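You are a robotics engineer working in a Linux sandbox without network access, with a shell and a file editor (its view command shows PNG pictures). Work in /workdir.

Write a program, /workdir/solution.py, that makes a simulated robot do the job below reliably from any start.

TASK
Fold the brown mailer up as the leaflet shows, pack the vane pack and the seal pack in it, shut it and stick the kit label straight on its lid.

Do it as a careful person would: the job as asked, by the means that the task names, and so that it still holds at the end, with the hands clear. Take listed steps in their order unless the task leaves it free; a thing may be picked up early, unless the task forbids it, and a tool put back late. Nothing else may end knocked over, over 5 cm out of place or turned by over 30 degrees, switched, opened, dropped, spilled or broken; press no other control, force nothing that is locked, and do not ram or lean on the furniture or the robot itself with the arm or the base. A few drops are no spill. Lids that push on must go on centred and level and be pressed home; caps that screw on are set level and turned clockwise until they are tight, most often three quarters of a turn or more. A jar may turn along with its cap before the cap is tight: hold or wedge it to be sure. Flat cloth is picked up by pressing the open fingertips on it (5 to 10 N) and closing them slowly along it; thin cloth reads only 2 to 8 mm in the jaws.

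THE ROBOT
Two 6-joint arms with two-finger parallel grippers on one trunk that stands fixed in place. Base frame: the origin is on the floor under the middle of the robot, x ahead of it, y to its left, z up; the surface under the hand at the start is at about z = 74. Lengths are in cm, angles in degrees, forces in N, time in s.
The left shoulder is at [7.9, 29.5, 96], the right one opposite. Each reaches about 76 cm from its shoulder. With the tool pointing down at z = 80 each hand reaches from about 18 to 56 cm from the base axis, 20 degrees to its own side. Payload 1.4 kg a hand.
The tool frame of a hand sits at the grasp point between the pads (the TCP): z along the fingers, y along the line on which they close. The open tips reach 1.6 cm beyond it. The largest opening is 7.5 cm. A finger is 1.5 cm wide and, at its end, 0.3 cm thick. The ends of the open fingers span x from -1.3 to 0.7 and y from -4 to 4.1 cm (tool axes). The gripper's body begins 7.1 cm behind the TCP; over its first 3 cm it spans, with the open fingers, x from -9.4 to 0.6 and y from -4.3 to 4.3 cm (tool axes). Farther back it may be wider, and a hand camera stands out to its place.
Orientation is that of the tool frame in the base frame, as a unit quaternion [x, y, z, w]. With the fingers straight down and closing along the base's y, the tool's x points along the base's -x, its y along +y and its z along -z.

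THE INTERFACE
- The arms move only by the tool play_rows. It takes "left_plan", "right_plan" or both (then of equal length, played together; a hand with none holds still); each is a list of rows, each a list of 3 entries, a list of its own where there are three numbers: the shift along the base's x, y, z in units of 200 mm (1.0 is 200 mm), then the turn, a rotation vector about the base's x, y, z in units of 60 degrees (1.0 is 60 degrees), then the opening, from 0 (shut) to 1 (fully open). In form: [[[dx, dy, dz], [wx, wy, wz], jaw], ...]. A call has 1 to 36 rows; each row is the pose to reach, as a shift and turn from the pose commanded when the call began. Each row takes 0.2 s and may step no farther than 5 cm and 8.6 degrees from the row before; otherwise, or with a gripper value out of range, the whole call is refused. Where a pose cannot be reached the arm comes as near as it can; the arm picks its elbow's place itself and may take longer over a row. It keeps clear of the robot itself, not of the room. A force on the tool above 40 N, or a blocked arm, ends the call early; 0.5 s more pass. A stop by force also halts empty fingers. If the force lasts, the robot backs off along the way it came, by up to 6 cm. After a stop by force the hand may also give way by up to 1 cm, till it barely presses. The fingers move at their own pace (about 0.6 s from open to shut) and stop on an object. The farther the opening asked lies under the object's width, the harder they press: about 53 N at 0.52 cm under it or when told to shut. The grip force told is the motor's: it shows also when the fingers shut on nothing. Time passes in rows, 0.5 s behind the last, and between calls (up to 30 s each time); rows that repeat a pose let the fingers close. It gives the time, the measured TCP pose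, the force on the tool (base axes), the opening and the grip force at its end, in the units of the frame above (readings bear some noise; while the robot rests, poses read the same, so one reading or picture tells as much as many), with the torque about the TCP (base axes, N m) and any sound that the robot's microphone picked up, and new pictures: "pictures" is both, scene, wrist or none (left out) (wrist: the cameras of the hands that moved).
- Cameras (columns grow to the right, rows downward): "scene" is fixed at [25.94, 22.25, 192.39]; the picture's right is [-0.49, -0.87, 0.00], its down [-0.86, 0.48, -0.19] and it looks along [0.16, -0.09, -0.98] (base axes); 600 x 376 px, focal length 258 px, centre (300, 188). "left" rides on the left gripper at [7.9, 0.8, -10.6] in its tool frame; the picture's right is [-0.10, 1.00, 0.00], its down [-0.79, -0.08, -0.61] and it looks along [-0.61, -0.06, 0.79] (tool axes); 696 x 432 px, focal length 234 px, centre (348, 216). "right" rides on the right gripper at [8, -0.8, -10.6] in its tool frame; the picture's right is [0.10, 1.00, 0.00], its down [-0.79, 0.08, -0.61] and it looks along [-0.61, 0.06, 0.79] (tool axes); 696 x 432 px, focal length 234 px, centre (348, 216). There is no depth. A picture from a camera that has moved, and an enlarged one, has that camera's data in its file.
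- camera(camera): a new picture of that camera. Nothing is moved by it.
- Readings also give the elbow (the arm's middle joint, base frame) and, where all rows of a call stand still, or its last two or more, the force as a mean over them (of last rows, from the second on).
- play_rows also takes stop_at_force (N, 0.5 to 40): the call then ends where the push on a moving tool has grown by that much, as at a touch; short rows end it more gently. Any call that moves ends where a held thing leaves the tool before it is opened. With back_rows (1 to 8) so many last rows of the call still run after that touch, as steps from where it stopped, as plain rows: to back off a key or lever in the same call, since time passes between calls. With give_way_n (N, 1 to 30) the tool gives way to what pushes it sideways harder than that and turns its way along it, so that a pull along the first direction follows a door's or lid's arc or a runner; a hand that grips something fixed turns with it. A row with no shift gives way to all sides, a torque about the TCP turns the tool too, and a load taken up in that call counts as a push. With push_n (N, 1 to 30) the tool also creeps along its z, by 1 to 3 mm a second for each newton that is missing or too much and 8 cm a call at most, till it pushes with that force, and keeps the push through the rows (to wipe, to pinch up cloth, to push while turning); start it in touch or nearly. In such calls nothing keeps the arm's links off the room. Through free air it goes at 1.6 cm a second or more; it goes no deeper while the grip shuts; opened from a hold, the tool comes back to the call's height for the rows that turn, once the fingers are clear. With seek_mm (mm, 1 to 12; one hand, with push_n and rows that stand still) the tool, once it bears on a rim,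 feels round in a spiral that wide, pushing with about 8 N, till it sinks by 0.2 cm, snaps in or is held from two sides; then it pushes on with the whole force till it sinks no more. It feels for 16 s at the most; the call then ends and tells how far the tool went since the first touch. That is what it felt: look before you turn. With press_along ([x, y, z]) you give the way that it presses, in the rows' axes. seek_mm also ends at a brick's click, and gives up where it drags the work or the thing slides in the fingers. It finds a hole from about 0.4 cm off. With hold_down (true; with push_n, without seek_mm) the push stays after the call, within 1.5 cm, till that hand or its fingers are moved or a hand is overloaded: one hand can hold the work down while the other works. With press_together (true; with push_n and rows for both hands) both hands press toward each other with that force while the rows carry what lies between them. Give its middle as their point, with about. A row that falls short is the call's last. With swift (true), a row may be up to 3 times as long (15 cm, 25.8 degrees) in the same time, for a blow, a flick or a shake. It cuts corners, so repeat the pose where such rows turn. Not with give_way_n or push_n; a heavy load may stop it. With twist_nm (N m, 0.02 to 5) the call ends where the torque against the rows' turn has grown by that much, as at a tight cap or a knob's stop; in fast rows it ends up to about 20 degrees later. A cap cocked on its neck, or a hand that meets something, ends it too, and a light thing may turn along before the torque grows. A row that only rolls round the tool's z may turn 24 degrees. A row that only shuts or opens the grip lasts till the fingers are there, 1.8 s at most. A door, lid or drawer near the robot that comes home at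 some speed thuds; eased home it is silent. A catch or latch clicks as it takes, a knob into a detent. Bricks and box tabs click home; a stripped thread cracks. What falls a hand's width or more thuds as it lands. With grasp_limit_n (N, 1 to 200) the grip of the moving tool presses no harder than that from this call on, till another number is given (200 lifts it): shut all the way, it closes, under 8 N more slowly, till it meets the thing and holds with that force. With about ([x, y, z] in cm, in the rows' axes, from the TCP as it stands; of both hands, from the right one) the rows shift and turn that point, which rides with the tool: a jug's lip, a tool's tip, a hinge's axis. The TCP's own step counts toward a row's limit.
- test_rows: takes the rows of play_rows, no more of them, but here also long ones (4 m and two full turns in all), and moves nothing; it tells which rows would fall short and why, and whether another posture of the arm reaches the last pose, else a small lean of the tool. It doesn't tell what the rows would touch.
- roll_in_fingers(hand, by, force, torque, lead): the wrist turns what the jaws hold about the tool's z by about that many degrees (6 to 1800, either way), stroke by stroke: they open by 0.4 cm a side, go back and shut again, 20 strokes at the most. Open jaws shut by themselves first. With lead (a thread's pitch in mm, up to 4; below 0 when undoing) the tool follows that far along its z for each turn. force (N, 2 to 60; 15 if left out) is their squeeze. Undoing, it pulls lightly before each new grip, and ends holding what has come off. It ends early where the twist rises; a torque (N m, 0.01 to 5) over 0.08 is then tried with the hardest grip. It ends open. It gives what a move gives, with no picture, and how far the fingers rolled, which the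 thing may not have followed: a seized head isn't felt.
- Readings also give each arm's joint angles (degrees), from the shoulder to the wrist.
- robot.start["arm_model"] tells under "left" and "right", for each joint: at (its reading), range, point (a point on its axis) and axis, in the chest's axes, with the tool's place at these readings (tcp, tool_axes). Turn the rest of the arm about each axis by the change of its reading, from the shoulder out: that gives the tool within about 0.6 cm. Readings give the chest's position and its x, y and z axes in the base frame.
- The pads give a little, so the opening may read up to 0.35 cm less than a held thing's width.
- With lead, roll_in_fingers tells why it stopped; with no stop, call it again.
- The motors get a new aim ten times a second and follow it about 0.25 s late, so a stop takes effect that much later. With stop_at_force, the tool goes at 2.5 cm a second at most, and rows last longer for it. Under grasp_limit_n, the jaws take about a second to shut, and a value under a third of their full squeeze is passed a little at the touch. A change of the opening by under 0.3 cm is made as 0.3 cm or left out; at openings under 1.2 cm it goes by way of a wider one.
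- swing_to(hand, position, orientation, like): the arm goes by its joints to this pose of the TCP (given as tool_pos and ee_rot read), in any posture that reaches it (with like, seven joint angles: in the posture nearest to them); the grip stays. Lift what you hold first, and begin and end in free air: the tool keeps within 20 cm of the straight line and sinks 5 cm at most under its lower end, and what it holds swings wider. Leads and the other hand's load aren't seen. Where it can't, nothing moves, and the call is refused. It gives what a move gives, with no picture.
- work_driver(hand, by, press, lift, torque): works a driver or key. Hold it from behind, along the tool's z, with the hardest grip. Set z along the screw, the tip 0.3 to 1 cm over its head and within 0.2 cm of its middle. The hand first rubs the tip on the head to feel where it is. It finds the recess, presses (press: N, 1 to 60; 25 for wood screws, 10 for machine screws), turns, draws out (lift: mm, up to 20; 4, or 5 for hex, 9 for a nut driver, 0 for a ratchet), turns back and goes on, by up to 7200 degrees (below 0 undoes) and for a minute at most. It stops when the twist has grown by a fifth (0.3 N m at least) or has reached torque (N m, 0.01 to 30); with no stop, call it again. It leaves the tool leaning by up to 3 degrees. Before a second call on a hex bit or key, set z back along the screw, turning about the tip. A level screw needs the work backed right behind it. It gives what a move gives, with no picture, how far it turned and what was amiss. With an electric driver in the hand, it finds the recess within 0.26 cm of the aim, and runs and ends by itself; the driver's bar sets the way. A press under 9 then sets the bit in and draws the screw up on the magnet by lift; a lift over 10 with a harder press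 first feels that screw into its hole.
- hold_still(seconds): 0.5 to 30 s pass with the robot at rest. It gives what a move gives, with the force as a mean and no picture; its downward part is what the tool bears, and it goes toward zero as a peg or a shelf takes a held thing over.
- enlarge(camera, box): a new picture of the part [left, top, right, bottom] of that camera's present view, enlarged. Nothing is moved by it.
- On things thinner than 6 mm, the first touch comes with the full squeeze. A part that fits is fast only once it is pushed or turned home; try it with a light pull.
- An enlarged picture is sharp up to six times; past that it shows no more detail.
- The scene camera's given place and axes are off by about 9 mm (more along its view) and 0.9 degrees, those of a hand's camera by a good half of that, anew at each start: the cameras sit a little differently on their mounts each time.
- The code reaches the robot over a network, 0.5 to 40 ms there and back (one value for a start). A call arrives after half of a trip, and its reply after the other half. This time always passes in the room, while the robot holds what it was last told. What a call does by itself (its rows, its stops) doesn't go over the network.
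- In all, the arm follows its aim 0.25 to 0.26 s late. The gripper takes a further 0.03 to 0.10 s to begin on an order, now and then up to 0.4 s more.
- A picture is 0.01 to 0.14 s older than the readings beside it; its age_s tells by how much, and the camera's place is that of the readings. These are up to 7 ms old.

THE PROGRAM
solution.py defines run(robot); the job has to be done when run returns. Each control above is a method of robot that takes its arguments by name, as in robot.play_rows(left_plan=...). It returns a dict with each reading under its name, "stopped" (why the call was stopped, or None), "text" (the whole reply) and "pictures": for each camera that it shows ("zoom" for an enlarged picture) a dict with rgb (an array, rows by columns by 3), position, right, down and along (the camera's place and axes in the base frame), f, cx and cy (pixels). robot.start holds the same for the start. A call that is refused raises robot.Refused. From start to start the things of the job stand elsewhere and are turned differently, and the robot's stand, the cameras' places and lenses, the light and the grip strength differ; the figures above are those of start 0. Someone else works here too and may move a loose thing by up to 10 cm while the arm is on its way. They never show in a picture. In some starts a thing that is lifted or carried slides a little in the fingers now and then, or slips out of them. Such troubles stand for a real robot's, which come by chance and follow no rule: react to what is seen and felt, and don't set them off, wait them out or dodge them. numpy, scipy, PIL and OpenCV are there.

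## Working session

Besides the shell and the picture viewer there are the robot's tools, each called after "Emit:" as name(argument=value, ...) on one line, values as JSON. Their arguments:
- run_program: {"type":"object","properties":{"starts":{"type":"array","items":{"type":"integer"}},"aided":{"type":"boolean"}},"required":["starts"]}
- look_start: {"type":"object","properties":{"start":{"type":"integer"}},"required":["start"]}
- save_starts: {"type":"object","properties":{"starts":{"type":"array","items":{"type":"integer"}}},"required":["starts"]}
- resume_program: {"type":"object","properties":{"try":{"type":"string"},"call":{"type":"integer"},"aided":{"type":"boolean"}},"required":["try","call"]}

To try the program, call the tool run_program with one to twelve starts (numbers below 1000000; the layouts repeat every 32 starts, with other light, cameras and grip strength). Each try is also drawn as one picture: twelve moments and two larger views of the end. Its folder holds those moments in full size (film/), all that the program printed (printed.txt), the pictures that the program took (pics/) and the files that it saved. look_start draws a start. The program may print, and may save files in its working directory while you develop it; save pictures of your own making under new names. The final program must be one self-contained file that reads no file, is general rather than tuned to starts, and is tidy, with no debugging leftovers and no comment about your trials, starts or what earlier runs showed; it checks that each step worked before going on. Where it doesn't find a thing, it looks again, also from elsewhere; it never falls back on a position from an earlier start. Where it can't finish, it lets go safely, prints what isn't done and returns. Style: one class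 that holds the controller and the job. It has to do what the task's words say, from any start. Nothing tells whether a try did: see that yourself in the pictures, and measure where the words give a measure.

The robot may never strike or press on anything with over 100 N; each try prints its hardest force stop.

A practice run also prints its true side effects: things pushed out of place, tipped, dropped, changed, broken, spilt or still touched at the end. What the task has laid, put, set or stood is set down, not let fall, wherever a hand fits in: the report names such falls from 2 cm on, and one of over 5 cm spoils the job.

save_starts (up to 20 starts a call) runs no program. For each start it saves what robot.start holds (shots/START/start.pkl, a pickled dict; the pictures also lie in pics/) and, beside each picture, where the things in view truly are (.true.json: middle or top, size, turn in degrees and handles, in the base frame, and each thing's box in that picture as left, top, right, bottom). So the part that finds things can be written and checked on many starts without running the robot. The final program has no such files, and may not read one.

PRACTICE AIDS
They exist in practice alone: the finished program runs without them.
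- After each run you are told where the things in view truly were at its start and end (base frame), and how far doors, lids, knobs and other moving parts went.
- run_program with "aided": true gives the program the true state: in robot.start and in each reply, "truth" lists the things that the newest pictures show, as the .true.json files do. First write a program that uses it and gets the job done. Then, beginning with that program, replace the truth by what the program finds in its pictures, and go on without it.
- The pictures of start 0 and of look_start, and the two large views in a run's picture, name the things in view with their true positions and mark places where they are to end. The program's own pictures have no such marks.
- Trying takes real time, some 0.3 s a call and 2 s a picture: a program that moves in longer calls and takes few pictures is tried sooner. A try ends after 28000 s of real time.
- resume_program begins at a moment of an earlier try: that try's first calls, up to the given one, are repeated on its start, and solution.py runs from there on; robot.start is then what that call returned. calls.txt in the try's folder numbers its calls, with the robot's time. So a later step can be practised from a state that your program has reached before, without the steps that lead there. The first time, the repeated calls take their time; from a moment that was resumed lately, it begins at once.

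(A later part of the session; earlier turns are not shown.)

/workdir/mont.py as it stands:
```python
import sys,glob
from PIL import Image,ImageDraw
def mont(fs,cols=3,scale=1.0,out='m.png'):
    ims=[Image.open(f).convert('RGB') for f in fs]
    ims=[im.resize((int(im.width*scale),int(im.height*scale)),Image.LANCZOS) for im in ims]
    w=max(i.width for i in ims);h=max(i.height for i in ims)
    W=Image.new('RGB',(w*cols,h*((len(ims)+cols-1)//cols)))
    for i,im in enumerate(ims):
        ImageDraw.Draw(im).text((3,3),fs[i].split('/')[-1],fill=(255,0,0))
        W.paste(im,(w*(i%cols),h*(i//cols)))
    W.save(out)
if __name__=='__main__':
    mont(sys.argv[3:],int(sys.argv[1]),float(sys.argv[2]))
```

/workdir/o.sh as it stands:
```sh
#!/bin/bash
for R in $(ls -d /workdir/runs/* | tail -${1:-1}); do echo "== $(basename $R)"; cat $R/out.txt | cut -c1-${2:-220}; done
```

```bash
cd /workdir && ./o.sh 60 220
```

```text
== 019_start5
   8.0 hold l p [38.98 -1.65 76.04] e [ 2.77 -3.44  5.19] [-9.34 -3.97  0.36] F [ 2.7 -0.1 15.3] w 0.0 q [33. 50. 89. 26. 69. 36.]
  13.4 z0=-0.07 r p [ 37.71 -24.62  75.58] e [-0.04 -1.25  0.3 ] [-2.52 -0.05  0.25] F [-3.  -3.4  3.3] w 0.0 q [  9.  38. 109.  34.  92.  12.]
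     [0.0, -0.0, -0.0] [38.9, -1.4, 74.1] 0 -93.0
  15.4 lift r p [ 38.01 -21.88  81.35] e [ 0.13 -0.09  0.04] [-0.32 -0.49 -0.28] F [-1.3  1.1  0.2] w 0.0 q [ -2.  34. 108.  39.  55.   0.]
     [0.0, 0.8, 0.9] [38.9, -1.4, 74.1] 0 -93.0
== 020_start5
y 0 0 6 z0=-0.06 [38.9, -1.4, 74.1]
 [22.94 0.00 0.00] [22.96 0.03 0.00] [22.97 0.04 0.00] [22.98 0.10 0.05] [22.96 0.30 0.25] [22.94 0.60 0.53] [22.89 1.06 1.03] [22.78 1.91 1.83] [22.61 2.85 2.74]
y -10 0 6 z0=-0.06 [38.9, -1.4, 74.1]
 [23.04 0.00 0.00] [23.06 0.03 0.00] [23.06 0.13 0.08] [23.05 0.21 0.19] [23.04 0.40 0.36] [23.02 0.74 0.67] [22.97 1.25 1.23] [22.87 1.91 1.87] [22.66 2.79 2.73]
y 10 0 6 z0=0.04 [38.9, -1.3, 74.1]
 [22.82 0.06 0.00] [22.83 0.09 0.00] [22.83 0.10 0.02] [22.83 0.37 0.27] [22.82 0.55 0.44] [22.80 0.72 0.52] [21.31 1.51 0.24] [21.20 2.24 0.24] [21.10 3.04 0.24]
y 3 0.9 6 z0=-0.04 [38.9, -1.3, 74.1]
 [23.03 0.04 0.00] [23.02 0.10 0.00] [23.05 0.08 0.02] [23.03 0.26 0.19] [23.02 0.47 0.42] [23.03 0.72 0.66] [22.99 1.20 1.15] [22.87 2.01 1.92] [22.70 2.83 2.75]
x 0 0 6 z0=-0.27 [38.9, -1.3, 74.1]
 [23.06 0.08 0.00] [23.07 0.07 0.00] [23.07 0.11 0.00] [23.08 0.26 0.21] [23.07 0.52 0.45] [23.06 0.83 0.77] [21.81 1.66 0.34] [21.39 2.45 0.34] [21.25 3.21 0.34]
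y 0 0 3 z0=-0.07 [38.9, -1.3, 74.1]
 [23.24 0.10 0.00] [23.00 0.10 0.00] [23.01 0.09 0.00] [23.00 0.15 0.05] [22.99 0.50 0.39] [22.98 0.65 0.53] [22.52 1.34 0.28] [22.33 1.97 0.28] [22.07 2.77 0.28]
y 0 0 10 z0=-0.05 [38.9, -1.3, 74.1]
 [22.81 0.05 0.00] [22.82 0.06 0.00] [22.82 0.07 0.00] [22.83 0.35 0.30] [22.79 0.59 0.48] [22.78 0.84 0.77] [22.75 1.32 1.27] [22.61 2.07 2.00] [22.34 2.95 2.90]
y 10 0.9 6 z0=-0.02 [38.9, -1.3, 74.1]
 [22.96 0.09 -0.01] [22.95 0.11 -0.01] [22.96 0.12 -0.01] [22.97 0.22 0.11] [22.96 0.48 0.40] [22.96 0.73 0.66] [22.94 1.20 1.08] [22.83 1.97 1.85] [21.12 2.79 0.06]
== 021_start5
14 push [23.29  0.1  -0.  ] [ 0.1 -6.1  2.2] [0.0, -0.0, 0.0] [38.9, -1.4, 74.1] 0 -93.0
16 lift [23.28  0.12  1.15] [ 0.9 -6.3 -1.5] [2.0, 2.9, 2.8] [38.9, -1.4, 74.1] 0 -93.0
17 lift [22.91  0.13  2.9 ] [-6.  -7.8  1.6] [4.0, 8.7, 8.5] [38.9, -1.4, 74.1] 0 -93.0
18 lift [22.2   0.15  4.7 ] [-3.5 -6.7  0.8] [6.7, 14.2, 13.7] [38.9, -1.3, 74.1] 0 -93.0
20 lift [18.56  0.63  5.39] [-0.8 -0.3  0.2] [0.0, 6.0, -1.1] [38.9, -1.3, 74.1] 0 -93.0
22 rel [25.34 -0.1   2.85] [ 1.7  1.3 -0.6] [0.0, 6.0, -1.1] [38.9, -1.3, 74.1] 0 -93.0
26 wedge [22.96  0.42  0.14] [ 0.3 -6.4  6.7] [-0.0, 5.9, -1.1] [38.9, -1.3, 74.1] 0 -93.0
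== 022_start5
14 push [23.29  0.04 -0.  ] [-1.9 -6.5  2. ] [0.0, -0.0, -0.0] [38.9, -1.4, 74.1] 0 -93.0
16 lift [22.98  0.09  2.8 ] [ 6.9 -5.  -1.9] [3.9, 8.1, 7.8] [38.9, -1.3, 74.1] 0 -93.0
17 lift [22.49  0.11  4.16] [ 2.2 -5.   0.7] [6.4, 11.8, 11.5] [38.9, -1.3, 74.1] 0 -93.0
18 lift [23.04  0.07  2.06] [ 1.8 -3.4 -0.5] [1.0, 7.7, 7.8] [38.9, -1.3, 74.1] 0 -93.0
19 lift [23.23  0.02  1.04] [ 1.6 -2.6  1.2] [0.0, 4.3, 4.5] [38.9, -1.3, 74.1] 0 -93.0
21 rel [24.67 -0.24  0.81] [-2.9 -0.6 -0.9] [0.4, 0.8, 0.9] [38.9, -1.3, 74.1] 0 -93.0
25 wedge [22.9   0.29  0.39] [-3.7 -5.7  5.9] [0.8, 0.8, 0.9] [38.9, -1.3, 74.1] 0 -93.0
27 wedge up [22.77  0.24  2.15] [-2.4 -1.5  0.2] [4.7, 4.2, 3.8] [38.9, -1.3, 74.1] 0 -93.0
29 wedge up [21.19  0.29  4.51] [-1.4 -2.7 -0.9] [11.9, 11.1, 10.4] [38.9, -1.3, 74.1] 0 -93.0
30 under [19.42  0.16  3.71] [-1.3 -3.5  1.6] [2.6, 30.4, 16.6] [38.9, -1.3, 74.1] 0 -93.0
32 under [16.39  0.35  1.13] [ 5.9 -3.6 -1.7] [12.4, 30.8, 13.8] [38.9, -1.3, 74.1] 0 -93.0
33 30 [15.13  0.15  1.79] [ 1.5 -2.2 -1. ] [25.3, 33.4, 13.5] [38.9, -1.3, 74.1] 0 -93.0
34 rel [16.54  0.2   0.74] [-2.1 -0.3  1.5] [19.7, 30.4, 12.7] [38.9, -1.3, 74.1] 0 -93.0
36 45 [14.39  0.07  2.97] [ 1.8 -2.7 -1.3] [37.4, 25.5, 9.4] [38.9, -1.3, 74.1] 0 -93.0
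38 rel [16.59  0.19  0.95] [-6.7  0.8  2.9] [22.2, 27.7, 11.4] [38.9, -1.3, 74.1] 0 -93.0
40 60 [13.65  0.06  3.78] [ 0.1 -5.5  1.4] [46.8, 18.6, 6.6] [38.9, -1.3, 74.1] 0 -93.0
43 rel [16.42  0.18  1.09] [-1.5 -0.3  0.9] [23.8, 27.3, 11.1] [38.9, -1.3, 74.1] 0 -93.0
46 90 [11.13  0.09  5.12] [-4.5 -7.2  5.5] [75.3, -3.8, -2.9] [38.9, -1.3, 74.1] 0 -93.0
49 rel [16.22  0.11  1.4 ] [-2.9 -1.1  1. ] [29.3, 22.1, 12.9] [38.9, -1.3, 74.1] 0 -93.0
53 120 [ 8.22 -0.1   4.24] [ 3.7 -2.2 -0.5] [112.0, 4.2, 3.1] [38.9, -1.3, 74.1] 0 -93.0
57 rel [16.14  0.02  0.7 ] [ 2.2  1.3 -2. ] [54.5, 5.1, 3.3] [38.9, -1.3, 74.1] 0 -93.0
61 150 [ 6.59 -0.31  2.82] [-4.3 -5.4  4.8] [140.4, 7.1, 4.2] [38.9, -1.3, 74.1] 0 -93.0
66 rel [16.2   0.08  0.68] [-1.6  0.2  1. ] [71.7, 7.1, 4.2] [38.9, -1.3, 74.1] 0 -93.0
86 20s [16.21  0.1   0.67] [-1.3  0.5  1.3] [71.7, 7.1, 4.2] [38.9, -1.3, 74.1] 0 -93.0
== 023_start5
14 push [23.26  0.16  0.01] [ 0.3 -6.6  0.8] [0.0, -0.0, -0.0] [38.9, -1.4, 74.1] 0 -93.0
16 lift [22.98  0.17  2.74] [-0.8 -4.2 -1.9] [3.5, 8.2, 8.0] [38.9, -1.3, 74.1] 0 -93.0
17 lift [22.5   0.16  4.05] [-6.6 -9.   2.5] [5.9, 12.0, 11.6] [38.9, -1.3, 74.1] 0 -93.0
18 lift [23.09  0.16  1.93] [ 2.5 -3.9  0.4] [1.0, 7.3, 7.4] [38.9, -1.3, 74.1] 0 -93.0
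19 lift [23.23  0.14  1.09] [ 1.3 -3.1  1.3] [0.0, 4.6, 4.7] [38.9, -1.3, 74.1] 0 -93.0
21 rel [24.74 -0.18  0.84] [-5.4  0.5  0.8] [0.5, 0.8, 0.9] [38.9, -1.3, 74.1] 0 -93.0
25 wedge [22.93  0.37  0.4 ] [ 1.7 -6.8  5. ] [0.7, 0.8, 0.9] [38.9, -1.3, 74.1] 0 -93.0
27 wedge up [22.75  0.29  2.17] [ 0.9 -3.5 -0.6] [4.9, 4.1, 3.7] [38.9, -1.3, 74.1] 0 -93.0
29 wedge up [21.29  0.28  4.4 ] [ 1.7 -4.   0.1] [11.4, 11.0, 10.3] [38.9, -1.3, 74.1] 0 -93.0
31 free [26.14 -0.09  0.95] [-3.2  2.5  2.2] [0.0, 0.5, 0.5] [38.9, -1.3, 74.1] 0 -93.0
   >> stops so far: 1, the hardest at 40 N
   >> stopped in row 5 (right hand): the force on the tool passed its limit at 40 N (the readings are from after the stop); the commanded pose is now the measured one
STOPPED stopped in row 5 (right hand): the force on the tool passed its limit at 40 N (the readings are from after the stop); the commanded pose is now the measured one
32 under [25.06  0.26  1.19] [ 0.6 -0.3  0.6] [0.0, 0.5, 0.5] [38.9, -1.4, 74.1] 0 -93.0
   >> stops so far: 2, the hardest at 40 N
   >> stopped in row 4 (right hand): the force on the tool passed its limit at 40 N (the readings are from after the stop); the commanded pose is now the measured one
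STOPPED stopped in row 4 (right hand): the force on the tool passed its limit at 40 N (the readings are from after the stop); the commanded pose is now the measured one
34 50 0 [22.57  0.52  0.77] [-2.1 -0.9  0.4] [-0.0, 0.2, 0.3] [39.0, -0.8, 74.2] 0 -93.0
   >> stops so far: 2, the hardest at 40 N
37    rel [24.08  0.11  0.8 ] [-2.2  2.3  1. ] [0.0, -0.1, 0.0] [39.0, -0.9, 74.2] 0 -93.0
   >> stops so far: 2, the hardest at 40 N
   >> stops so far: 2, the hardest at 40 N
40 70 0 [11.83  0.06  4.45] [ 0.1 -0.2 -0.3] [0.0, -0.0, 0.0] [40.0, 4.5, 74.1] 0 -96.0
   >> stops so far: 2, the hardest at 40 N
43    rel [24.06  0.12  0.98] [-4.2  2.4  2.2] [0.0, -0.0, 0.0] [40.0, 4.5, 74.1] 0 -96.0
   >> stops so far: 3, the hardest at 40 N
   >> stopped in row 4 (right hand): the force on the tool passed its limit at 40 N (the readings are from after the stop); the commanded pose is now the measured one
STOPPED stopped in row 4 (right hand): the force on the tool passed its limit at 40 N (the readings are from after the stop); the commanded pose is now the measured one
   >> stops so far: 3, the hardest at 40 N
47 95 0 [9.63 0.03 4.55] [ 0.5 -0.9 -0.5] [-0.0, -0.0, 0.0] [40.1, 4.9, 74.2] 0 -96.0
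   >> stops so far: 3, the hardest at 40 N
50    rel [24.08  0.05  1.08] [-0.4  2.1  0.2] [-0.0, -0.0, 0.0] [40.1, 4.9, 74.2] 0 -96.0
   >> stops so far: 3, the hardest at 40 N
   >> stops so far: 3, the hardest at 40 N
53 95 20 [ 9.89 -0.11  4.43] [ 0.2 -1.1 -3.1] [0.0, -0.0, 0.0] [40.2, 5.3, 74.2] 0 -97.0
   >> stops so far: 3, the hardest at 40 N
73 waited [ 9.88 -0.05  4.49] [-1.6  0.2 -0.3] [0.0, -0.0, 0.0] [40.2, 5.3, 74.2] 0 -97.0
   >> stops so far: 3, the hardest at 40 N
76    rel [24.08  0.18  0.89] [-3.6  2.3  1.2] [0.0, -0.0, 0.0] [40.2, 5.3, 74.2] 0 -97.0
   >> stops so far: 4, the hardest at 40 N
   >> stopped in row 3 (right hand): the force on the tool passed its limit at 40 N (the readings are from after the stop); the commanded pose is now the measured one
STOPPED stopped in row 3 (right hand): the force on the tool passed its limit at 40 N (the readings are from after the stop); the commanded pose is now the measured one
   >> stops so far: 5, the hardest at 40 N
   >> stopped in row 3 (right hand): the force on the tool passed its limit at 40 N (the readings are from after the stop); the commanded pose is now the measured one
STOPPED stopped in row 3 (right hand): the force on the tool passed its limit at 40 N (the readings are from after the stop); the commanded pose is now the measured one
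78 95 0 [22.06  0.31  0.76] [ 0.1 -0.2  0.3] [0.0, -0.0, 0.0] [40.2, 5.3, 74.2] 0 -97.0
   >> stops so far: 5, the hardest at 40 N
83    rel [24.09  0.03  0.93] [-4.1  2.9  2.7] [0.0, -0.0, 0.0] [40.2, 5.3, 74.2] 0 -97.0
   >> stops so far: 6, the hardest at 40 N
   >> stopped in row 3 (right hand): the force on the tool passed its limit at 40 N (the readings are from after the stop); the commanded pose is now the measured one
STOPPED stopped in row 3 (right hand): the force on the tool passed its limit at 40 N (the readings are from after the stop); the commanded pose is now the measured one
   >> stops so far: 6, the hardest at 40 N
87 120 0 [ 7.65 -0.27  3.84] [-0.5 -0.2 -0.2] [0.0, -0.0, 0.0] [40.2, 5.3, 74.2] 0 -97.0
   >> stops so far: 6, the hardest at 40 N
90    rel [24.16  0.31  1.  ] [-2.9  2.4  0.5] [0.0, -0.0, 0.0] [40.2, 5.3, 74.2] 0 -97.0
   >> stops so far: 6, the hardest at 40 N
   >> stops so far: 6, the hardest at 40 N
94 120 20 [ 7.82 -0.08  3.82] [-4.5  0.8 -0.9] [0.0, -0.0, 0.0] [40.3, 5.7, 74.2] 0 -97.0
   >> stops so far: 6, the hardest at 40 N
115 waited [ 7.76 -0.04  3.82] [ 0.4 -0.2 -1. ] [0.0, -0.0, 0.0] [40.3, 5.7, 74.2] 0 -97.0
   >> stops so far: 6, the hardest at 40 N
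118    rel [23.97  0.21  0.88] [-5.2  3.7  3.4] [0.0, -0.0, 0.0] [40.3, 5.7, 74.2] 0 -97.0
   >> stops so far: 7, the hardest at 40 N
   >> stopped in row 3 (right hand): the force on the tool passed its limit at 40 N (the readings are from after the stop); the commanded pose is now the measured one
STOPPED stopped in row 3 (right hand): the force on the tool passed its limit at 40 N (the readings are from after the stop); the commanded pose is now the measured one
   >> stops so far: 7, the hardest at 40 N
122 150 0 [5.95 0.07 2.52] [-4.9 -2.4  0.1] [0.0, -0.0, 0.0] [40.3, 5.7, 74.2] 0 -97.0
   >> stops so far: 7, the hardest at 40 N
126    rel [24.08  0.15  1.08] [ 1.8  1.  -1.6] [0.0, -0.0, 0.0] [40.3, 5.7, 74.2] 0 -97.0
   >> stops so far: 7, the hardest at 40 N
   >> stops so far: 7, the hardest at 40 N
130 150 20 [5.88 0.03 2.64] [-3.3 -2.8  2.2] [0.0, -0.0, 0.0] [40.3, 5.7, 74.2] 0 -97.0
   >> stops so far: 7, the hardest at 40 N
151 waited [5.85 0.03 2.66] [-1.1 -1.2  0.5] [0.0, -0.0, 0.0] [40.3, 5.7, 74.2] 0 -97.0
   >> stops so far: 7, the hardest at 40 N
155    rel [24.12  0.16  0.97] [-3.7  2.7  1.9] [0.0, -0.0, 0.0] [40.3, 5.7, 74.2] 0 -97.0
   >> stops so far: 8, the hardest at 40 N
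   >> stopped in row 3 (right hand): the force on the tool passed its limit at 40 N (the readings are from after the stop); the commanded pose is now the measured one
STOPPED stopped in row 3 (right hand): the force on the tool passed its limit at 40 N (the readings are from after the stop); the commanded pose is now the measured one
   >> stops so far: 8, the hardest at 40 N
160 175 0 [5.14 0.   0.69] [ 0.  -2.5  2.9] [0.0, -0.0, 0.0] [40.3, 5.7, 74.2] 0 -97.0
   >> stops so far: 8, the hardest at 40 N
164    rel [24.02  0.3   1.09] [-1.7  2.7  1.3] [0.0, -0.0, 0.0] [40.3, 5.7, 74.2] 0 -97.0
   >> stops so far: 8, the hardest at 40 N
   >> stops so far: 8, the hardest at 40 N
168 175 20 [5.25 0.04 0.59] [-1.5 -1.3  0.6] [0.0, -0.0, 0.0] [40.3, 5.8, 74.2] 0 -97.0
   >> stops so far: 8, the hardest at 40 N
189 waited [5.19 0.06 0.61] [-1.1 -0.5 -0.5] [0.0, -0.0, 0.0] [40.3, 5.8, 74.2] 0 -97.0
   >> stops so far: 8, the hardest at 40 N
193    rel [24.04  0.27  0.97] [-2.8  1.9  1.6] [0.0, -0.0, 0.0] [40.3, 5.8, 74.2] 0 -97.0
   >> stops so far: 8, the hardest at 40 N
== 024_start5
14 push [23.29  0.07  0.01] [ 1.6 -5.8  2.5] [0.0, -0.0, -0.0] [38.9, -1.4, 74.1] 0 -93.0
16 lift [22.97  0.08  2.81] [-8.1 -6.7  0.7] [4.4, 7.9, 7.6] [38.9, -1.4, 74.1] 0 -93.0
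17 lift [22.46  0.1   4.19] [ 3.1 -4.7  0.8] [6.2, 12.1, 11.8] [38.9, -1.4, 74.1] 0 -93.0
18 lift [23.06  0.08  1.92] [ 0.1 -5.8  1.8] [0.8, 7.5, 7.6] [38.9, -1.3, 74.1] 0 -93.0
19 lift [23.24  0.07  1.1 ] [ 4.5 -2.4 -0.6] [0.0, 4.5, 4.6] [38.9, -1.3, 74.1] 0 -93.0
21 rel [24.69 -0.17  0.77] [-3.1  2.   0.8] [0.7, 0.8, 0.9] [38.9, -1.3, 74.1] 0 -93.0
25 wedge [22.93  0.49  0.38] [-1.2 -6.6  5.7] [0.7, 0.8, 0.9] [38.9, -1.3, 74.1] 0 -93.0
27 wedge up [22.77  0.41  2.15] [ 2.9 -5.6 -3. ] [4.8, 4.0, 3.7] [38.9, -1.3, 74.1] 0 -93.0
29 wedge up [21.12  0.32  4.57] [-5.3  0.8  2.7] [12.9, 11.0, 10.3] [38.9, -1.3, 74.1] 0 -93.0
31 under [15.73  0.27  3.35] [ 1.3 -0.5  1.7] [28.9, 15.4, 10.3] [38.9, -1.3, 74.1] 0 -93.0
32 70 0 [12.96  0.18  4.35] [ 0.3 -6.2  2.3] [52.6, 3.0, 0.3] [38.9, -1.3, 74.1] 0 -92.0
35    rel [23.23 -0.06  1.81] [-1.6  1.   0.9] [22.4, 6.4, 3.2] [38.9, -1.3, 74.1] 0 -92.0
38 95 0 [10.38 -0.17  4.54] [ 5.8 -3.3 -3.2] [82.8, 0.3, 0.3] [38.9, -1.3, 74.1] 0 -92.0
41    rel [23.19 -0.01  1.8 ] [-3.9  3.9  1. ] [37.9, 1.1, 0.9] [38.9, -1.3, 74.1] 0 -92.0
44 95 20 [10.35 -0.33  4.11] [ 0.2 -2.6 -2.7] [82.4, -0.7, -0.6] [38.9, -1.3, 74.1] 0 -92.0
65 waited [10.34 -0.33  4.12] [ 0.4 -2.2 -1. ] [82.6, -0.7, -0.6] [38.9, -1.3, 74.1] 0 -92.0
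68    rel [23.06 -0.13  1.79] [-4.3  3.7  1.9] [45.2, 0.1, 0.0] [38.9, -1.3, 74.1] 0 -92.0
71 95 0 [10.37 -0.2   4.29] [-1.8 -1.6 -1.7] [82.8, 1.1, 1.0] [38.9, -1.3, 74.1] 0 -92.0
74    rel [23.13  0.07  1.86] [-3.9  2.7  1.5] [45.3, 1.1, 1.1] [38.9, -1.3, 74.1] 0 -92.0
77 120 0 [ 8.24 -0.21  3.72] [ 1.6 -3.1 -2.2] [115.1, 1.2, 1.1] [38.9, -1.3, 74.1] 0 -92.0
80    rel [22.99  0.13  1.91] [-5.1  4.   1.5] [55.0, 1.1, 1.1] [38.9, -1.3, 74.1] 0 -92.0
84 120 20 [ 8.33 -0.22  3.94] [ 5.3 -2.2 -3.6] [112.7, 0.9, 0.9] [38.9, -1.3, 74.1] 0 -92.0
105 waited [ 8.33 -0.24  3.91] [ 0.5 -1.8 -0.6] [112.9, 0.9, 0.9] [38.9, -1.3, 74.1] 0 -92.0
108    rel [23.04  0.13  1.82] [ 1.9  1.  -2.4] [63.8, 0.9, 0.9] [38.9, -1.3, 74.1] 0 -92.0
112 150 0 [ 6.83 -0.45  2.9 ] [-4.8 -3.3  3.3] [139.3, 0.8, 0.9] [38.9, -1.3, 74.1] 0 -92.0
116    rel [23.1   0.17  2.01] [-4.4  4.5  2. ] [70.9, 0.8, 0.9] [38.9, -1.3, 74.1] 0 -92.0
120 150 20 [ 6.77 -0.17  2.92] [-3.4 -5.   3.3] [139.6, 0.8, 0.9] [38.9, -1.3, 74.1] 0 -92.0
< truncated lines 177-817 >
...[36.5, 0.3] -1.0 tilt 0 l [-0.09  3.    2.38] want [-0.    2.06  2.03] F [ 0.53  6.31 18.  ] w 0.0
274 #179 bear 158 front=25 back=147 lid=-6 flap=11 lbe=-29 rbe=-29 box [36.5, 0.3] -1.0 tilt 0 l [-0.08  2.98  2.31] want [-0.    2.04  1.98] F [ 0.13  6.4  18.9 ] w 0.0
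281 #182 bear 157 front=25 back=148 lid=-6 flap=10 lbe=-32 rbe=-32 box [36.5, 0.2] -1.0 tilt 0 l [-0.09  2.94  2.29] want [-0.    2.05  2.01] F [-3.49  8.76 17.6 ] w 0.0
289 #185 bear 156 front=25 back=149 lid=-7 flap=9 lbe=-35 rbe=-35 box [36.5, 0.2] -1.0 tilt 0 l [-0.07  2.9   2.31] want [-0.    2.08  2.08] F [ 0.94  6.11 15.1 ] w 0.0
305 #188 done front=25 back=88 flap=10 lbe=-36? rbe=-18 box [36.5, 0.2] -1.0 tilt 0 l [-0.14 18.2  11.74] want [ 0.   18.26 11.85] F [ 4.29  0.94 -2.7 ] w 0.0
307 #190 back front=25 back=88 flap=10 lbe=-18 rbe=-18 box [36.5, 0.2] -1.0 tilt 0
[36.28  0.19 -0.22] [88.92]
CHECKPOINT back call 194 clock 311.2
real 137 cpu 2
== 070_start5
place [ 43.   0. -90.] 2.6765118802866645
331 #206 A front=25? back=88? flap=12? lbe=-18? rbe=-18? box [42.7, -0.1] -90.0 tilt 0
[ 42.45  -0.12 -89.61]
CHECKPOINT A call 207 clock 332.3
345 #211 70 front=79 back=88 flap=12? lbe=-18? rbe=-18 box [42.7, -0.1] -90.0 tilt 0 l [-2.58 -6.97  5.31] want [-2.6  -8.44  4.49] F [-5.14 -5.47  0.1 ] w 0.0 r [4.86 0.69 0.29] want [4.5 1.5 0.6] F [ 1.9   0.69 19.4 ] 
347 #213 109 front=114 back=88 flap=12? lbe=-18? rfe=-4 rbe=-18 box [42.8, -0.1] -91.0 tilt 0 l [-2.17 -4.41  4.77] want [-1.   -4.92  4.77] F [-1.54 -5.89 10.2 ] w 0.0 r [4.87 0.73 0.29] want [4.5 1.5 0.6] F [ 1.11  0.8
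351 #217 bear 149 front=142 back=87 flap=12? lfe=-14 lbe=-18? rfe=-18 rbe=-18 box [43.8, -0.4] -97.0 tilt 0 l [-1.61 -1.92  3.12] want [-1.   -2.16  2.65] F [-4.86 -9.47 18.3 ] w 0.0
353 #220 bear 151 front=144 back=87 flap=12? lfe=-20 lbe=-18? rfe=-22 rbe=-18 box [43.8, -0.4] -97.0 tilt 0 l [-1.6  -1.85  2.99] want [-1.   -2.1   2.54] F [-3.85 -6.87 17.  ] w 0.0
357 #223 bear 150 front=146 back=87 flap=12? lfe=-25 lbe=-18? rfe=-27 rbe=-18 box [43.8, -0.4] -97.0 tilt 0 l [-1.61 -1.72  2.99] want [-1.   -2.15  2.62] F [-1.53 -4.39 10.  ] w 0.0
363 #226 bear 149 front=146 back=87 flap=12? lfe=-27 lbe=-18? rfe=-28 rbe=-18 box [43.8, -0.4] -97.0 tilt 0 l [-1.62 -1.69  3.01] want [-1.   -2.21  2.71] F [ 1.19 -1.51 10.8 ] w 0.0
372 #229 bear 147 front=146 back=87 flap=12? lfe=-27 lbe=-18? rfe=-28 rbe=-18 box [43.8, -0.4] -97.0 tilt 0 l [-1.62 -1.68  3.01] want [-1.   -2.26  2.8 ] F [-0.61 -1.9  10.  ] w 0.0
385 #232 done front=142 back=87 flap=12? lfe=-19 lbe=-18 rfe=-20 rbe=-18 box [43.8, -0.4] -97.0 tilt 0 l [-2.69 -9.36  9.91] want [-2.6  -9.3   9.95] F [ 4.02  2.57 -2.7 ] w 0.0
394 #237 front front=87? back=87? flap=12? lfe=-12 lbe=-18? rfe=-15 rbe=-18 box [43.8, -0.4] -97.0 tilt 0
[ 43.58  -0.4  -96.86]
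CHECKPOINT front call 238 clock 394.9
real 79 cpu 5
== 071_start5
place [ 41.   0. -90.] 2.2870834875401123
EXC RuntimeError('a pose is out of reach') [('experiment', 1300), ('arrange', 943), ('slide_to', 901), ('carry', 884), ('travel', 412), ('move', 294), ('play', 299)]
real 2 cpu 2
== 072_start5
place [ 41.   0. -90.] 2.2870834875401123
425 #250 90 front=87 back=86 flap=12? lfe=86 lbe=-18 rfe=-15 rbe=-18 box [41.2, 0.3] -90.0 tilt 0 l [-9.82 -1.91  1.97] want [-10.3   -1.85   1.6 ] F [-0.6 -1.3  1.1] w 0.0
430 #254 bear 155 front=72 back=86 flap=12? lfe=172 lbe=-18 rfe=-15 rbe=-18 box [41.2, 0.3] -90.0 tilt 0 l [-5.32 -5.61  1.75] want [-5.88 -3.75  1.6 ] F [ 0.6  1.6 -1.2] w 0.0
432 #257 bear 143 front=72 back=86 flap=12? lfe=167 lbe=-18 rfe=-15 rbe=-18 box [41.2, 0.3] -90.0 tilt 0 l [-5.71 -5.17  1.75] want [-6.48 -3.01  1.6 ] F [ 0.6 -1.3  0.7] w 0.0
437 #260 ear front=72 back=86 flap=12? lfe=99 lbe=-18 rfe=-15 rbe=-18 box [41.2, 0.3] -90.0 tilt 0 l [-12.06  -2.65   8.17] want [-12.02  -2.58   8.  ] F [-0.8  2.3 -2.5] w 0.0
445 #264 90 front=72 back=82 flap=12? lfe=99 lbe=62 lw=13 rfe=-15 rbe=-18 box [41.3, 0.2] -91.0 tilt 0 l [-11.51   2.03   1.16] want [-10.3    1.85   1.6 ] F [-3.   0.1 -6.5] w 0.0
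450 #268 bear 141 front=72 back=64 flap=12? lfe=99 lbe=155 lw=6 rfe=-15 rbe=-10 box [41.3, 0.2] -91.0 tilt 0 l [-5.14  5.62  4.4 ] want [-6.6   2.91  1.6 ] F [-0.3 -0.3 -2. ] w 0.0
452 #271 bear 138 front=72 back=64 flap=12? lfe=99 lbe=152 lw=6 rfe=-15 rbe=-10 box [41.3, 0.2] -91.0 tilt 0 l [-5.21  5.34  4.39] want [-6.77  2.75  1.6 ] F [ 0.2  0.8 -0.9] w 0.0
458 #274 ear front=72 back=69 flap=12? lfe=99 lbe=94 lw=6 rfe=-15 rbe=-13 box [41.3, 0.2] -91.0 tilt 0 l [-12.15   2.43   8.06] want [-12.02   2.58   8.  ] F [-0.  -0.2 -5.6] w 0.0
466 #279 ears front=72? back=69? flap=12? lfe=99 lbe=94? lw=6 rfe=-15 rbe=-13? box [41.3, 0.3] -91.0 tilt 0
[ 41.11   0.26 -90.65]
CHECKPOINT left call 280 clock 467.3
place [ 39.   4. -84.] 2.4121436144536306
497 #292 90 front=85 back=71 flap=12? lfe=92 lbe=94 lw=6? rfe=86 rbe=-14 box [39.4, 3.8] -84.0 tilt 0 r [ 9.75 -2.01  1.99] want [10.3  -1.85  1.6 ] F [ 1.88 -2.11  0.8 ] w 0.0
502 #296 bear 157 front=65 back=71 flap=12? lfe=91 lbe=94 lw=6? rfe=172 rbe=-14 box [39.4, 3.8] -84.0 tilt 0 r [ 5.15 -5.45  1.79] want [ 5.77 -3.92  1.6 ] F [-0.5   0.96  2.2 ] w 0.0
504 #299 bear 147 front=65 back=71 flap=12? lfe=91 lbe=94 lw=6? rfe=172 rbe=-14 box [39.4, 3.8] -84.0 tilt 0 r [ 5.46 -5.31  1.76] want [ 6.25 -3.26  1.6 ] F [-0.4  -1.87  0.6 ] w 0.0
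509 #302 ear front=65 back=71 flap=12? lfe=91 lbe=94 lw=6? rfe=102 rbe=-14 box [39.4, 3.8] -84.0 tilt 0 r [12.09 -2.57  7.81] want [12.02 -2.58  8.  ] F [-0.13 -1.19 -2.6 ] w 0.0
517 #306 90 front=71 back=80 flap=12? lfe=88 lbe=94 lw=6? rfe=102 rbe=91 box [39.3, 3.9] -84.0 tilt 0 r [9.44 1.51 1.84] want [10.3   1.85  1.6 ] F [ 1.26  6.1  -5.1 ] w 0.0
522 #310 bear 147 front=71 back=61 flap=12? lfe=88 lbe=94 lw=6? rfe=102 rbe=158 box [39.3, 3.9] -84.0 tilt 0 r [4.89 6.21 4.58] want [6.25 3.26 1.6 ] F [-1.37  2.26 -1.5 ] w 0.0
524 #313 bear 140 front=71 back=62 flap=12? lfe=88 lbe=94 lw=6? rfe=102 rbe=152 box [39.3, 3.9] -84.0 tilt 0 r [5.03 5.4  4.26] want [6.65 2.85 1.6 ] F [-1.23  2.55 -2.8 ] w 0.0
531 #316 ear front=71 back=68 flap=12? lfe=88 lbe=94 lw=6? rfe=102 rbe=93 box [39.3, 3.9] -84.0 tilt 0 r [11.99  2.54  7.8 ] want [12.02  2.58  8.  ] F [-0.83  1.6  -3.1 ] w 0.0
538 #321 ears front=71? back=68? flap=12? lfe=84 lbe=94 lw=6 rfe=102? rbe=93? box [39.3, 3.9] -85.0 tilt 0
[ 39.02   3.91 -84.28]
CHECKPOINT right call 322 clock 539.3
real 135 cpu 7
== 073_start5
87.2
82 78.8 78.8 78.8 [43.8, -0.4, 74.1]
76 73.9 73.9 73.9 [43.8, -0.4, 74.1]
68 71.4 71.6 71.6 [43.8, -0.4, 74.1]
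90 89.2 87.2 87.2 [43.8, -0.4, 74.1]
100 95.8 87.2 87.2 [43.8, -0.4, 74.1]
76 74.0 74.0 74.0 [43.8, -0.4, 74.1]
110 102.6 87.2 87.2 [43.8, -0.4, 74.1]
60 70.9 71.5 71.5 [43.8, -0.4, 74.1]
90 89.1 87.2 87.2 [43.8, -0.4, 74.1]
120 105.1 87.2 87.2 [43.8, -0.3, 74.1]
real 92 cpu 2
== 074_start5
478 #284 front front=88 back=69 flap=12? lfe=99 lbe=94 lw=6? rfe=-15 rbe=-13 box [41.3, 0.3] -91.0 tilt 0 l [-13.03  -8.55   3.58] want [-13.   -8.5   3.5] F [ 2.33 -2.47  0.4 ] w 0.0
484 #286 back front=88 back=89 flap=12? lfe=99? lbe=94 lw=6 rfe=-15 rbe=-14 box [41.3, 0.3] -91.0 tilt 0 l [-13.08   8.53   3.55] want [-13.    8.5   3.5] F [ 2.13 -2.88  1.1 ] w 0.0
(3, 3) [-23.32  -0.21   0.03] [0, 0, 0] [-21.97   0.27   2.95] [1, 0, 0] [41.3, 0.3] -91.0
      [1, 0, 0]
(4, 4) [-23.34  -0.22   0.05] [1, 0, 0] [-22.9   -0.14   2.89] [7, 6, 5] [41.4, 0.3] -91.0
      [0, 0, 0]
(5, 5) [-23.29  -0.18   0.11] [0, 0, 0] [-22.88  -0.12   2.81] [6, 6, 6] [41.4, 0.3] -91.0
      [0, 0, 0]
(6, 6) [-23.26  -0.31   0.06] [0, 0, 0] [-22.87  -0.21   2.73] [5, 6, 6] [41.4, 0.3] -91.0
      [0, 0, 0]
(4, 6) [-23.31  -0.27   0.07] [0, 0, 0] [-22.87  -0.2    2.78] [6, 6, 6] [41.4, 0.3] -91.0
      [0, 0, 0]
(3, 5) [-23.36  -0.27   0.03] [0, 0, 0] [-22.9   -0.19   2.69] [6, 6, 6] [41.4, 0.3] -91.0
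      [0, 0, 0]
(5, 3) [-23.26  -0.3    0.12] [0, 0, 0] [-21.93   0.18   2.99] [1, 0, 0] [41.4, 0.3] -91.0
      [1, 0, 0]
(7, 7) [-23.29  -0.16   0.1 ] [0, 0, 0] [-22.82  -0.14   2.78] [5, 8, 8] [41.4, 0.3] -91.0
      [0, 0, 0]
real 92 cpu 2
== 075_start5
place [ 41.  -4. -90.] 2.2870834875401123
432 #254 bear 157 front=90 back=84 flap=12? lfe=172 lbe=-18 rfe=-15 rbe=-18 box [41.2, -3.8] -90.0 tilt 0 l [-5.52 -5.26  1.33] want [-5.77 -3.93  1.4 ] F [-1.41 -0.79  3.3 ] w 0.0
434 #257 bear 149 front=90 back=84 flap=12? lfe=171 lbe=-18 rfe=-15 rbe=-18 box [41.2, -3.8] -90.0 tilt 0 l [-5.73 -5.07  1.37] want [-6.17 -3.35  1.4 ] F [-1.43 -3.59  3.2 ] w 0.0
438 #260 ear front=90 back=84? flap=12? lfe=101 lbe=-18 rfe=-15 rbe=-18 box [41.2, -3.8] -90.0 tilt 0 l [-12.07  -2.62   1.38] want [-12.02  -2.58   1.4 ] F [ 1.31  1.39 -2.1 ] w 0.0
450 #265 bear 143 front=90 back=71 flap=12? lfe=101 lbe=152 lw=55 rfe=-15 rbe=-18? box [41.5, -4.1] -92.0 tilt 0 l [-5.03  5.    3.61] want [-6.5  3.   1.4] F [1.32 2.59 0.9 ] w 0.0
452 #268 bear 137 front=90 back=72 flap=12? lfe=101 lbe=147 lw=55 rfe=-15 rbe=-18? box [41.5, -4.1] -92.0 tilt 0 l [-5.39  4.57  3.6 ] want [-6.83  2.71  1.4 ] F [ 0.39 -1.3  -2.1 ] w 0.0
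458 #271 ear front=90 back=73 flap=12? lfe=101 lbe=90 lw=42 li=1 rfe=-15 rbe=-18? box [41.3, -4.0] -91.0 tilt 0 l [-12.03   2.57   1.42] want [-12.02   2.58   1.4 ] F [ 0.07 -3.6   3.1 ] w 0.0
CHECKPOINT ears call 273 clock 464.1
473 #276 47 front=90 back=76? flap=12? lfe=101 lbe=90 lw=42 lo=16 lt=13 li=12 rfe=-15 rbe=-16 box [41.3, -4.0] -91.0 tilt 0 l [-21.17  -0.13   6.24] want [-21.3   -0.     6.66] F [-1.89  0.82 -0.3 ] w 0.0
478 #279 105 front=90 back=76? flap=12? lfe=101 lbe=90 lw=42 lo=16 lt=77 li=12 rfe=-15 rbe=-16 box [41.3, -4.0] -91.0 tilt 0 l [-14.44  -0.31   8.29] want [-14.     0.     8.58] F [-1.61 -1.59  0.7 ] w 0.0
481 #281 curled front=90 back=76 flap=12? lfe=101? lbe=90 lw=42? lo=4 lt=39 rfe=-15 rbe=-16 box [41.3, -4.0] -91.0 tilt 0 l [-23.35   0.15   1.22] want [-23.17  -0.     1.25] F [ 3.35 -5.13  3.1 ] w 0.0
485 #283 raised front=90 back=72 flap=12? lfe=101 lbe=90 lw=72 lo=82 lt=13 li=-4 rfe=-15 rbe=-16? box [41.5, -4.3] -92.0 tilt 0 l [-10.08  -0.18   4.63] want [-9.95 -0.    4.91] F [-6.02 -2.55  2.6 ] w 0.0
487 #285 opened front=91 back=72? flap=12? lfe=110 lbe=95 lw=121 lo=91 lt=30 li=-2 rfe=-15 rbe=-16 box [41.6, -4.4] -93.0 tilt 1 l [-9.8  -0.19  6.2 ] want [-8.46 -0.    8.04] F [-7.4   0.47 -1.2 ] w 6.38
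491 #287 100 front=90 back=72 flap=12? lfe=106 lbe=98 lw=60 lo=91 lt=48 li=47 rfe=-15 rbe=-16? box [41.6, -4.4] -92.0 tilt 0 l [-6.75 -0.23  6.25] want [-7.42  0.    5.92] F [-3.02 -2.47  3.2 ] w 5.19
493 #289 160 front=90 back=72 flap=12? lfe=109 lbe=92 lw=60 lo=91 lt=20 li=106 rfe=-15 rbe=-16? box [41.6, -4.4] -93.0 tilt 0 l [-7.68  0.04  5.43] want [-8.65  0.    2.76] F [-0.92 -2.39 15.  ] w 3.01
495 #291 pinched front=90 back=72 flap=12? lfe=101 lbe=90 lw=60 lo=90 lt=16 li=112 rfe=-15 rbe=-16? box [41.6, -4.4] -93.0 tilt 0 l [-8.05  0.09  5.36] want [-9.46  0.    2.3 ] F [-4.05 -5.76 20.  ] w 2.75
497 #293 rolled front=90 back=72? flap=12? lfe=101 lbe=86 lw=60 lo=61 lt=34 li=67 rfe=-15 rbe=-16 box [41.3, -4.2] -91.0 tilt 0 l [-9.54 -2.94  8.69] want [-9.46 -2.96  8.64] F [ 0.5  0.1 -1.9] w 3.74
507 #300 side front=88? back=72? flap=12? lfe=101? lbe=86? lw=60? lo=60? lt=30 li=59 rfe=-15 rbe=-16 box [41.4, -4.1] -91.0 tilt 0
[ 41.2   -4.2  -90.59]
CHECKPOINT left call 301 clock 507.7
real 178 cpu 4
== 076_start5
place [ 41.  -4. -90.] 2.2870834875401123
432 #254 bear 142 front=90 back=84 flap=12? lfe=168 lbe=-18 rfe=-15 rbe=-18 box [41.4, -3.8] -90.0 tilt 0 l [-6.06 -4.52  1.56] want [-6.52 -2.97  1.4 ] F [0.42 2.   0.  ] w 0.0
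435 #257 bear 135 front=90 back=84 flap=12? lfe=155 lbe=-18 rfe=-15 rbe=-18 box [41.4, -3.8] -90.0 tilt 0 l [-6.42 -3.87  1.68] want [-6.95 -2.61  1.4 ] F [-0.42 -2.1   0.4 ] w 0.0
438 #260 bear 140 front=90 back=84 flap=12? lfe=158 lbe=-18 rfe=-15 rbe=-18 box [41.4, -3.8] -90.0 tilt 0 l [-6.18 -4.19  1.6 ] want [-6.68 -2.83  1.4 ] F [-0.28  1.6   0.9 ] w 0.0
444 #263 ear front=90 back=84 flap=12? lfe=96 lbe=-18 rfe=-15 rbe=-18 box [41.4, -3.8] -90.0 tilt 0 l [-12.38  -2.76   1.4 ] want [-12.31  -2.81   1.4 ] F [ 1.91  0.58 -0.9 ] w 0.0
455 #268 bear 145 front=90 back=72 flap=12? lfe=96 lbe=153 rfe=-15 rbe=-18? box [41.4, -3.8] -90.0 tilt 0 l [-5.67  4.7   3.22] want [-6.34  3.16  1.4 ] F [ 1.51  0.58 -3.  ] w 0.0
457 #271 bear 136 front=90 back=73 flap=12? lfe=96 lbe=145 rfe=-15 rbe=-18? box [41.4, -3.7] -90.0 tilt 0 l [-5.87  4.16  3.44] want [-6.89  2.66  1.4 ] F [ 0.09 -0.6  -5.5 ] w 0.0
461 #274 bear 135 front=90 back=73 flap=12? lfe=96 lbe=144 rfe=-15 rbe=-18? box [41.4, -3.7] -90.0 tilt 0 l [-5.95  4.06  3.39] want [-6.96  2.61  1.4 ] F [-0.82 -2.29  1.8 ] w 0.0
467 #277 ear front=90 back=74 flap=12? lfe=77 lbe=87 rfe=-15 rbe=-18? box [41.4, -3.7] -90.0 tilt 0 l [-12.42   2.82   1.45] want [-12.31   2.81   1.4 ] F [-0.74 -3.79  3.  ] w 0.0
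472 #279 squared front=90 back=74? flap=12? lfe=77 lbe=87 rfe=-15 rbe=-18 box [41.4, -3.7] -90.0 tilt 0 l [-13.03   8.49   3.56] want [-13.    8.5   3.5] F [ 1.92 -7.62  1.2 ] w 0.0
CHECKPOINT ears call 280 clock 473.5
483 #283 47 front=90 back=89? flap=12? lfe=77 lbe=87 lo=13 lt=16 li=14 rfe=-15 rbe=-18 box [41.4, -3.7] -90.0 tilt 0 l [-21.29  -0.08   6.14] want [-21.3   -0.     6.66] F [-3.85 -5.46 -1.  ] w 0.0
488 #286 105 front=89 back=89? flap=12? lfe=77 lbe=87 lt=36 rfe=-15 rbe=-18 box [41.4, -3.7] -90.0 tilt 0 l [-14.33  -0.38   8.34] want [-14.     0.     8.58] F [-2.02 -1.58  0.7 ] w 0.0
490 #288 curled front=90 back=89 flap=12? lfe=77 lbe=87? lt=36 rfe=-15 rbe=-18 box [41.4, -3.7] -90.0 tilt 0 l [-23.21   0.01   1.31] want [-23.17   0.     1.25] F [ 0.99 -1.41  1.5 ] w 0.0
495 #290 raised front=89 back=87 flap=12? lfe=89 lbe=89 lo=85 lt=35 rfe=-15 rbe=-18? box [41.9, -4.4] -92.0 tilt 0 l [-9.7   0.09  4.66] want [-9.95  0.    4.91] F [-2.29  0.92  3.6 ] w 0.0
497 #292 opened front=89 back=86 flap=12? lfe=91 lbe=89 lo=87 lt=44 li=2 rfe=-15 rbe=-18? box [41.9, -4.4] -92.0 tilt 0 l [-8.09 -0.63  7.63] want [-8.46 -0.    8.04] F [-2.22 -2.18 -3.  ] w 6.42
500 #294 100 front=89 back=86 flap=12? lfe=91 lbe=90 lo=90 lt=86 li=9 rfe=-15 rbe=-18? box [41.9, -4.3] -92.0 tilt 0 l [-6.71 -0.43  5.94] want [-7.42  0.    5.92] F [-6.96 -6.03  1.1 ] w 5.24
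502 #296 160 front=89 back=86 flap=12? lfe=91 lbe=90 lo=90 lt=99 li=52 rfe=-15 rbe=-18? box [41.9, -4.4] -92.0 tilt 0 l [-7.82  0.22  3.91] want [-8.65  0.    2.76] F [-3.91 -1.46  8.6 ] w 2.51
504 #298 pinched front=89 back=86 flap=12? lfe=91 lbe=90 lo=90 lt=79 li=89 rfe=-15 rbe=-18? box [41.9, -4.4] -92.0 tilt 0 l [-8.39  0.25  3.79] want [-9.46  0.    2.3 ] F [-3.83 -3.06 10.  ] w 1.5
507 #300 rolled front=89 back=86? flap=12? lfe=89 lbe=87 lo=54 lt=56 li=47 rfe=-15 rbe=-18 box [41.9, -4.3] -92.0 tilt 0 l [-9.44 -2.78  8.92] want [-9.46 -2.96  8.64] F [ 2.94  4.27 -2.2 ] w 3.78
516 #307 side front=88? back=86? flap=12? lfe=89? lbe=87? lo=54? lt=53 li=45 rfe=-15 rbe=-18 box [41.9, -4.0] -92.0 tilt 0
[ 41.7   -4.07 -91.25]
CHECKPOINT left call 308 clock 517.2
real 176 cpu 5
```

```bash
cd /workdir && ls runs/076_start5/pics | tail -12; grep -n -i "click\|sound\|heard" runs/076_start5/out.txt runs/076_start5/printed.txt | head; python mont.py 2 1 $(ls runs/076_start5/pics/*left.png | tail -4)
```

```text
345_left.json
345_left.png
347_left.json
347_left.png
349_left.json
349_left.png
354_scene.json
354_scene.png
355_zoom.json
355_zoom.png
356_scene.json
356_scene.png
```

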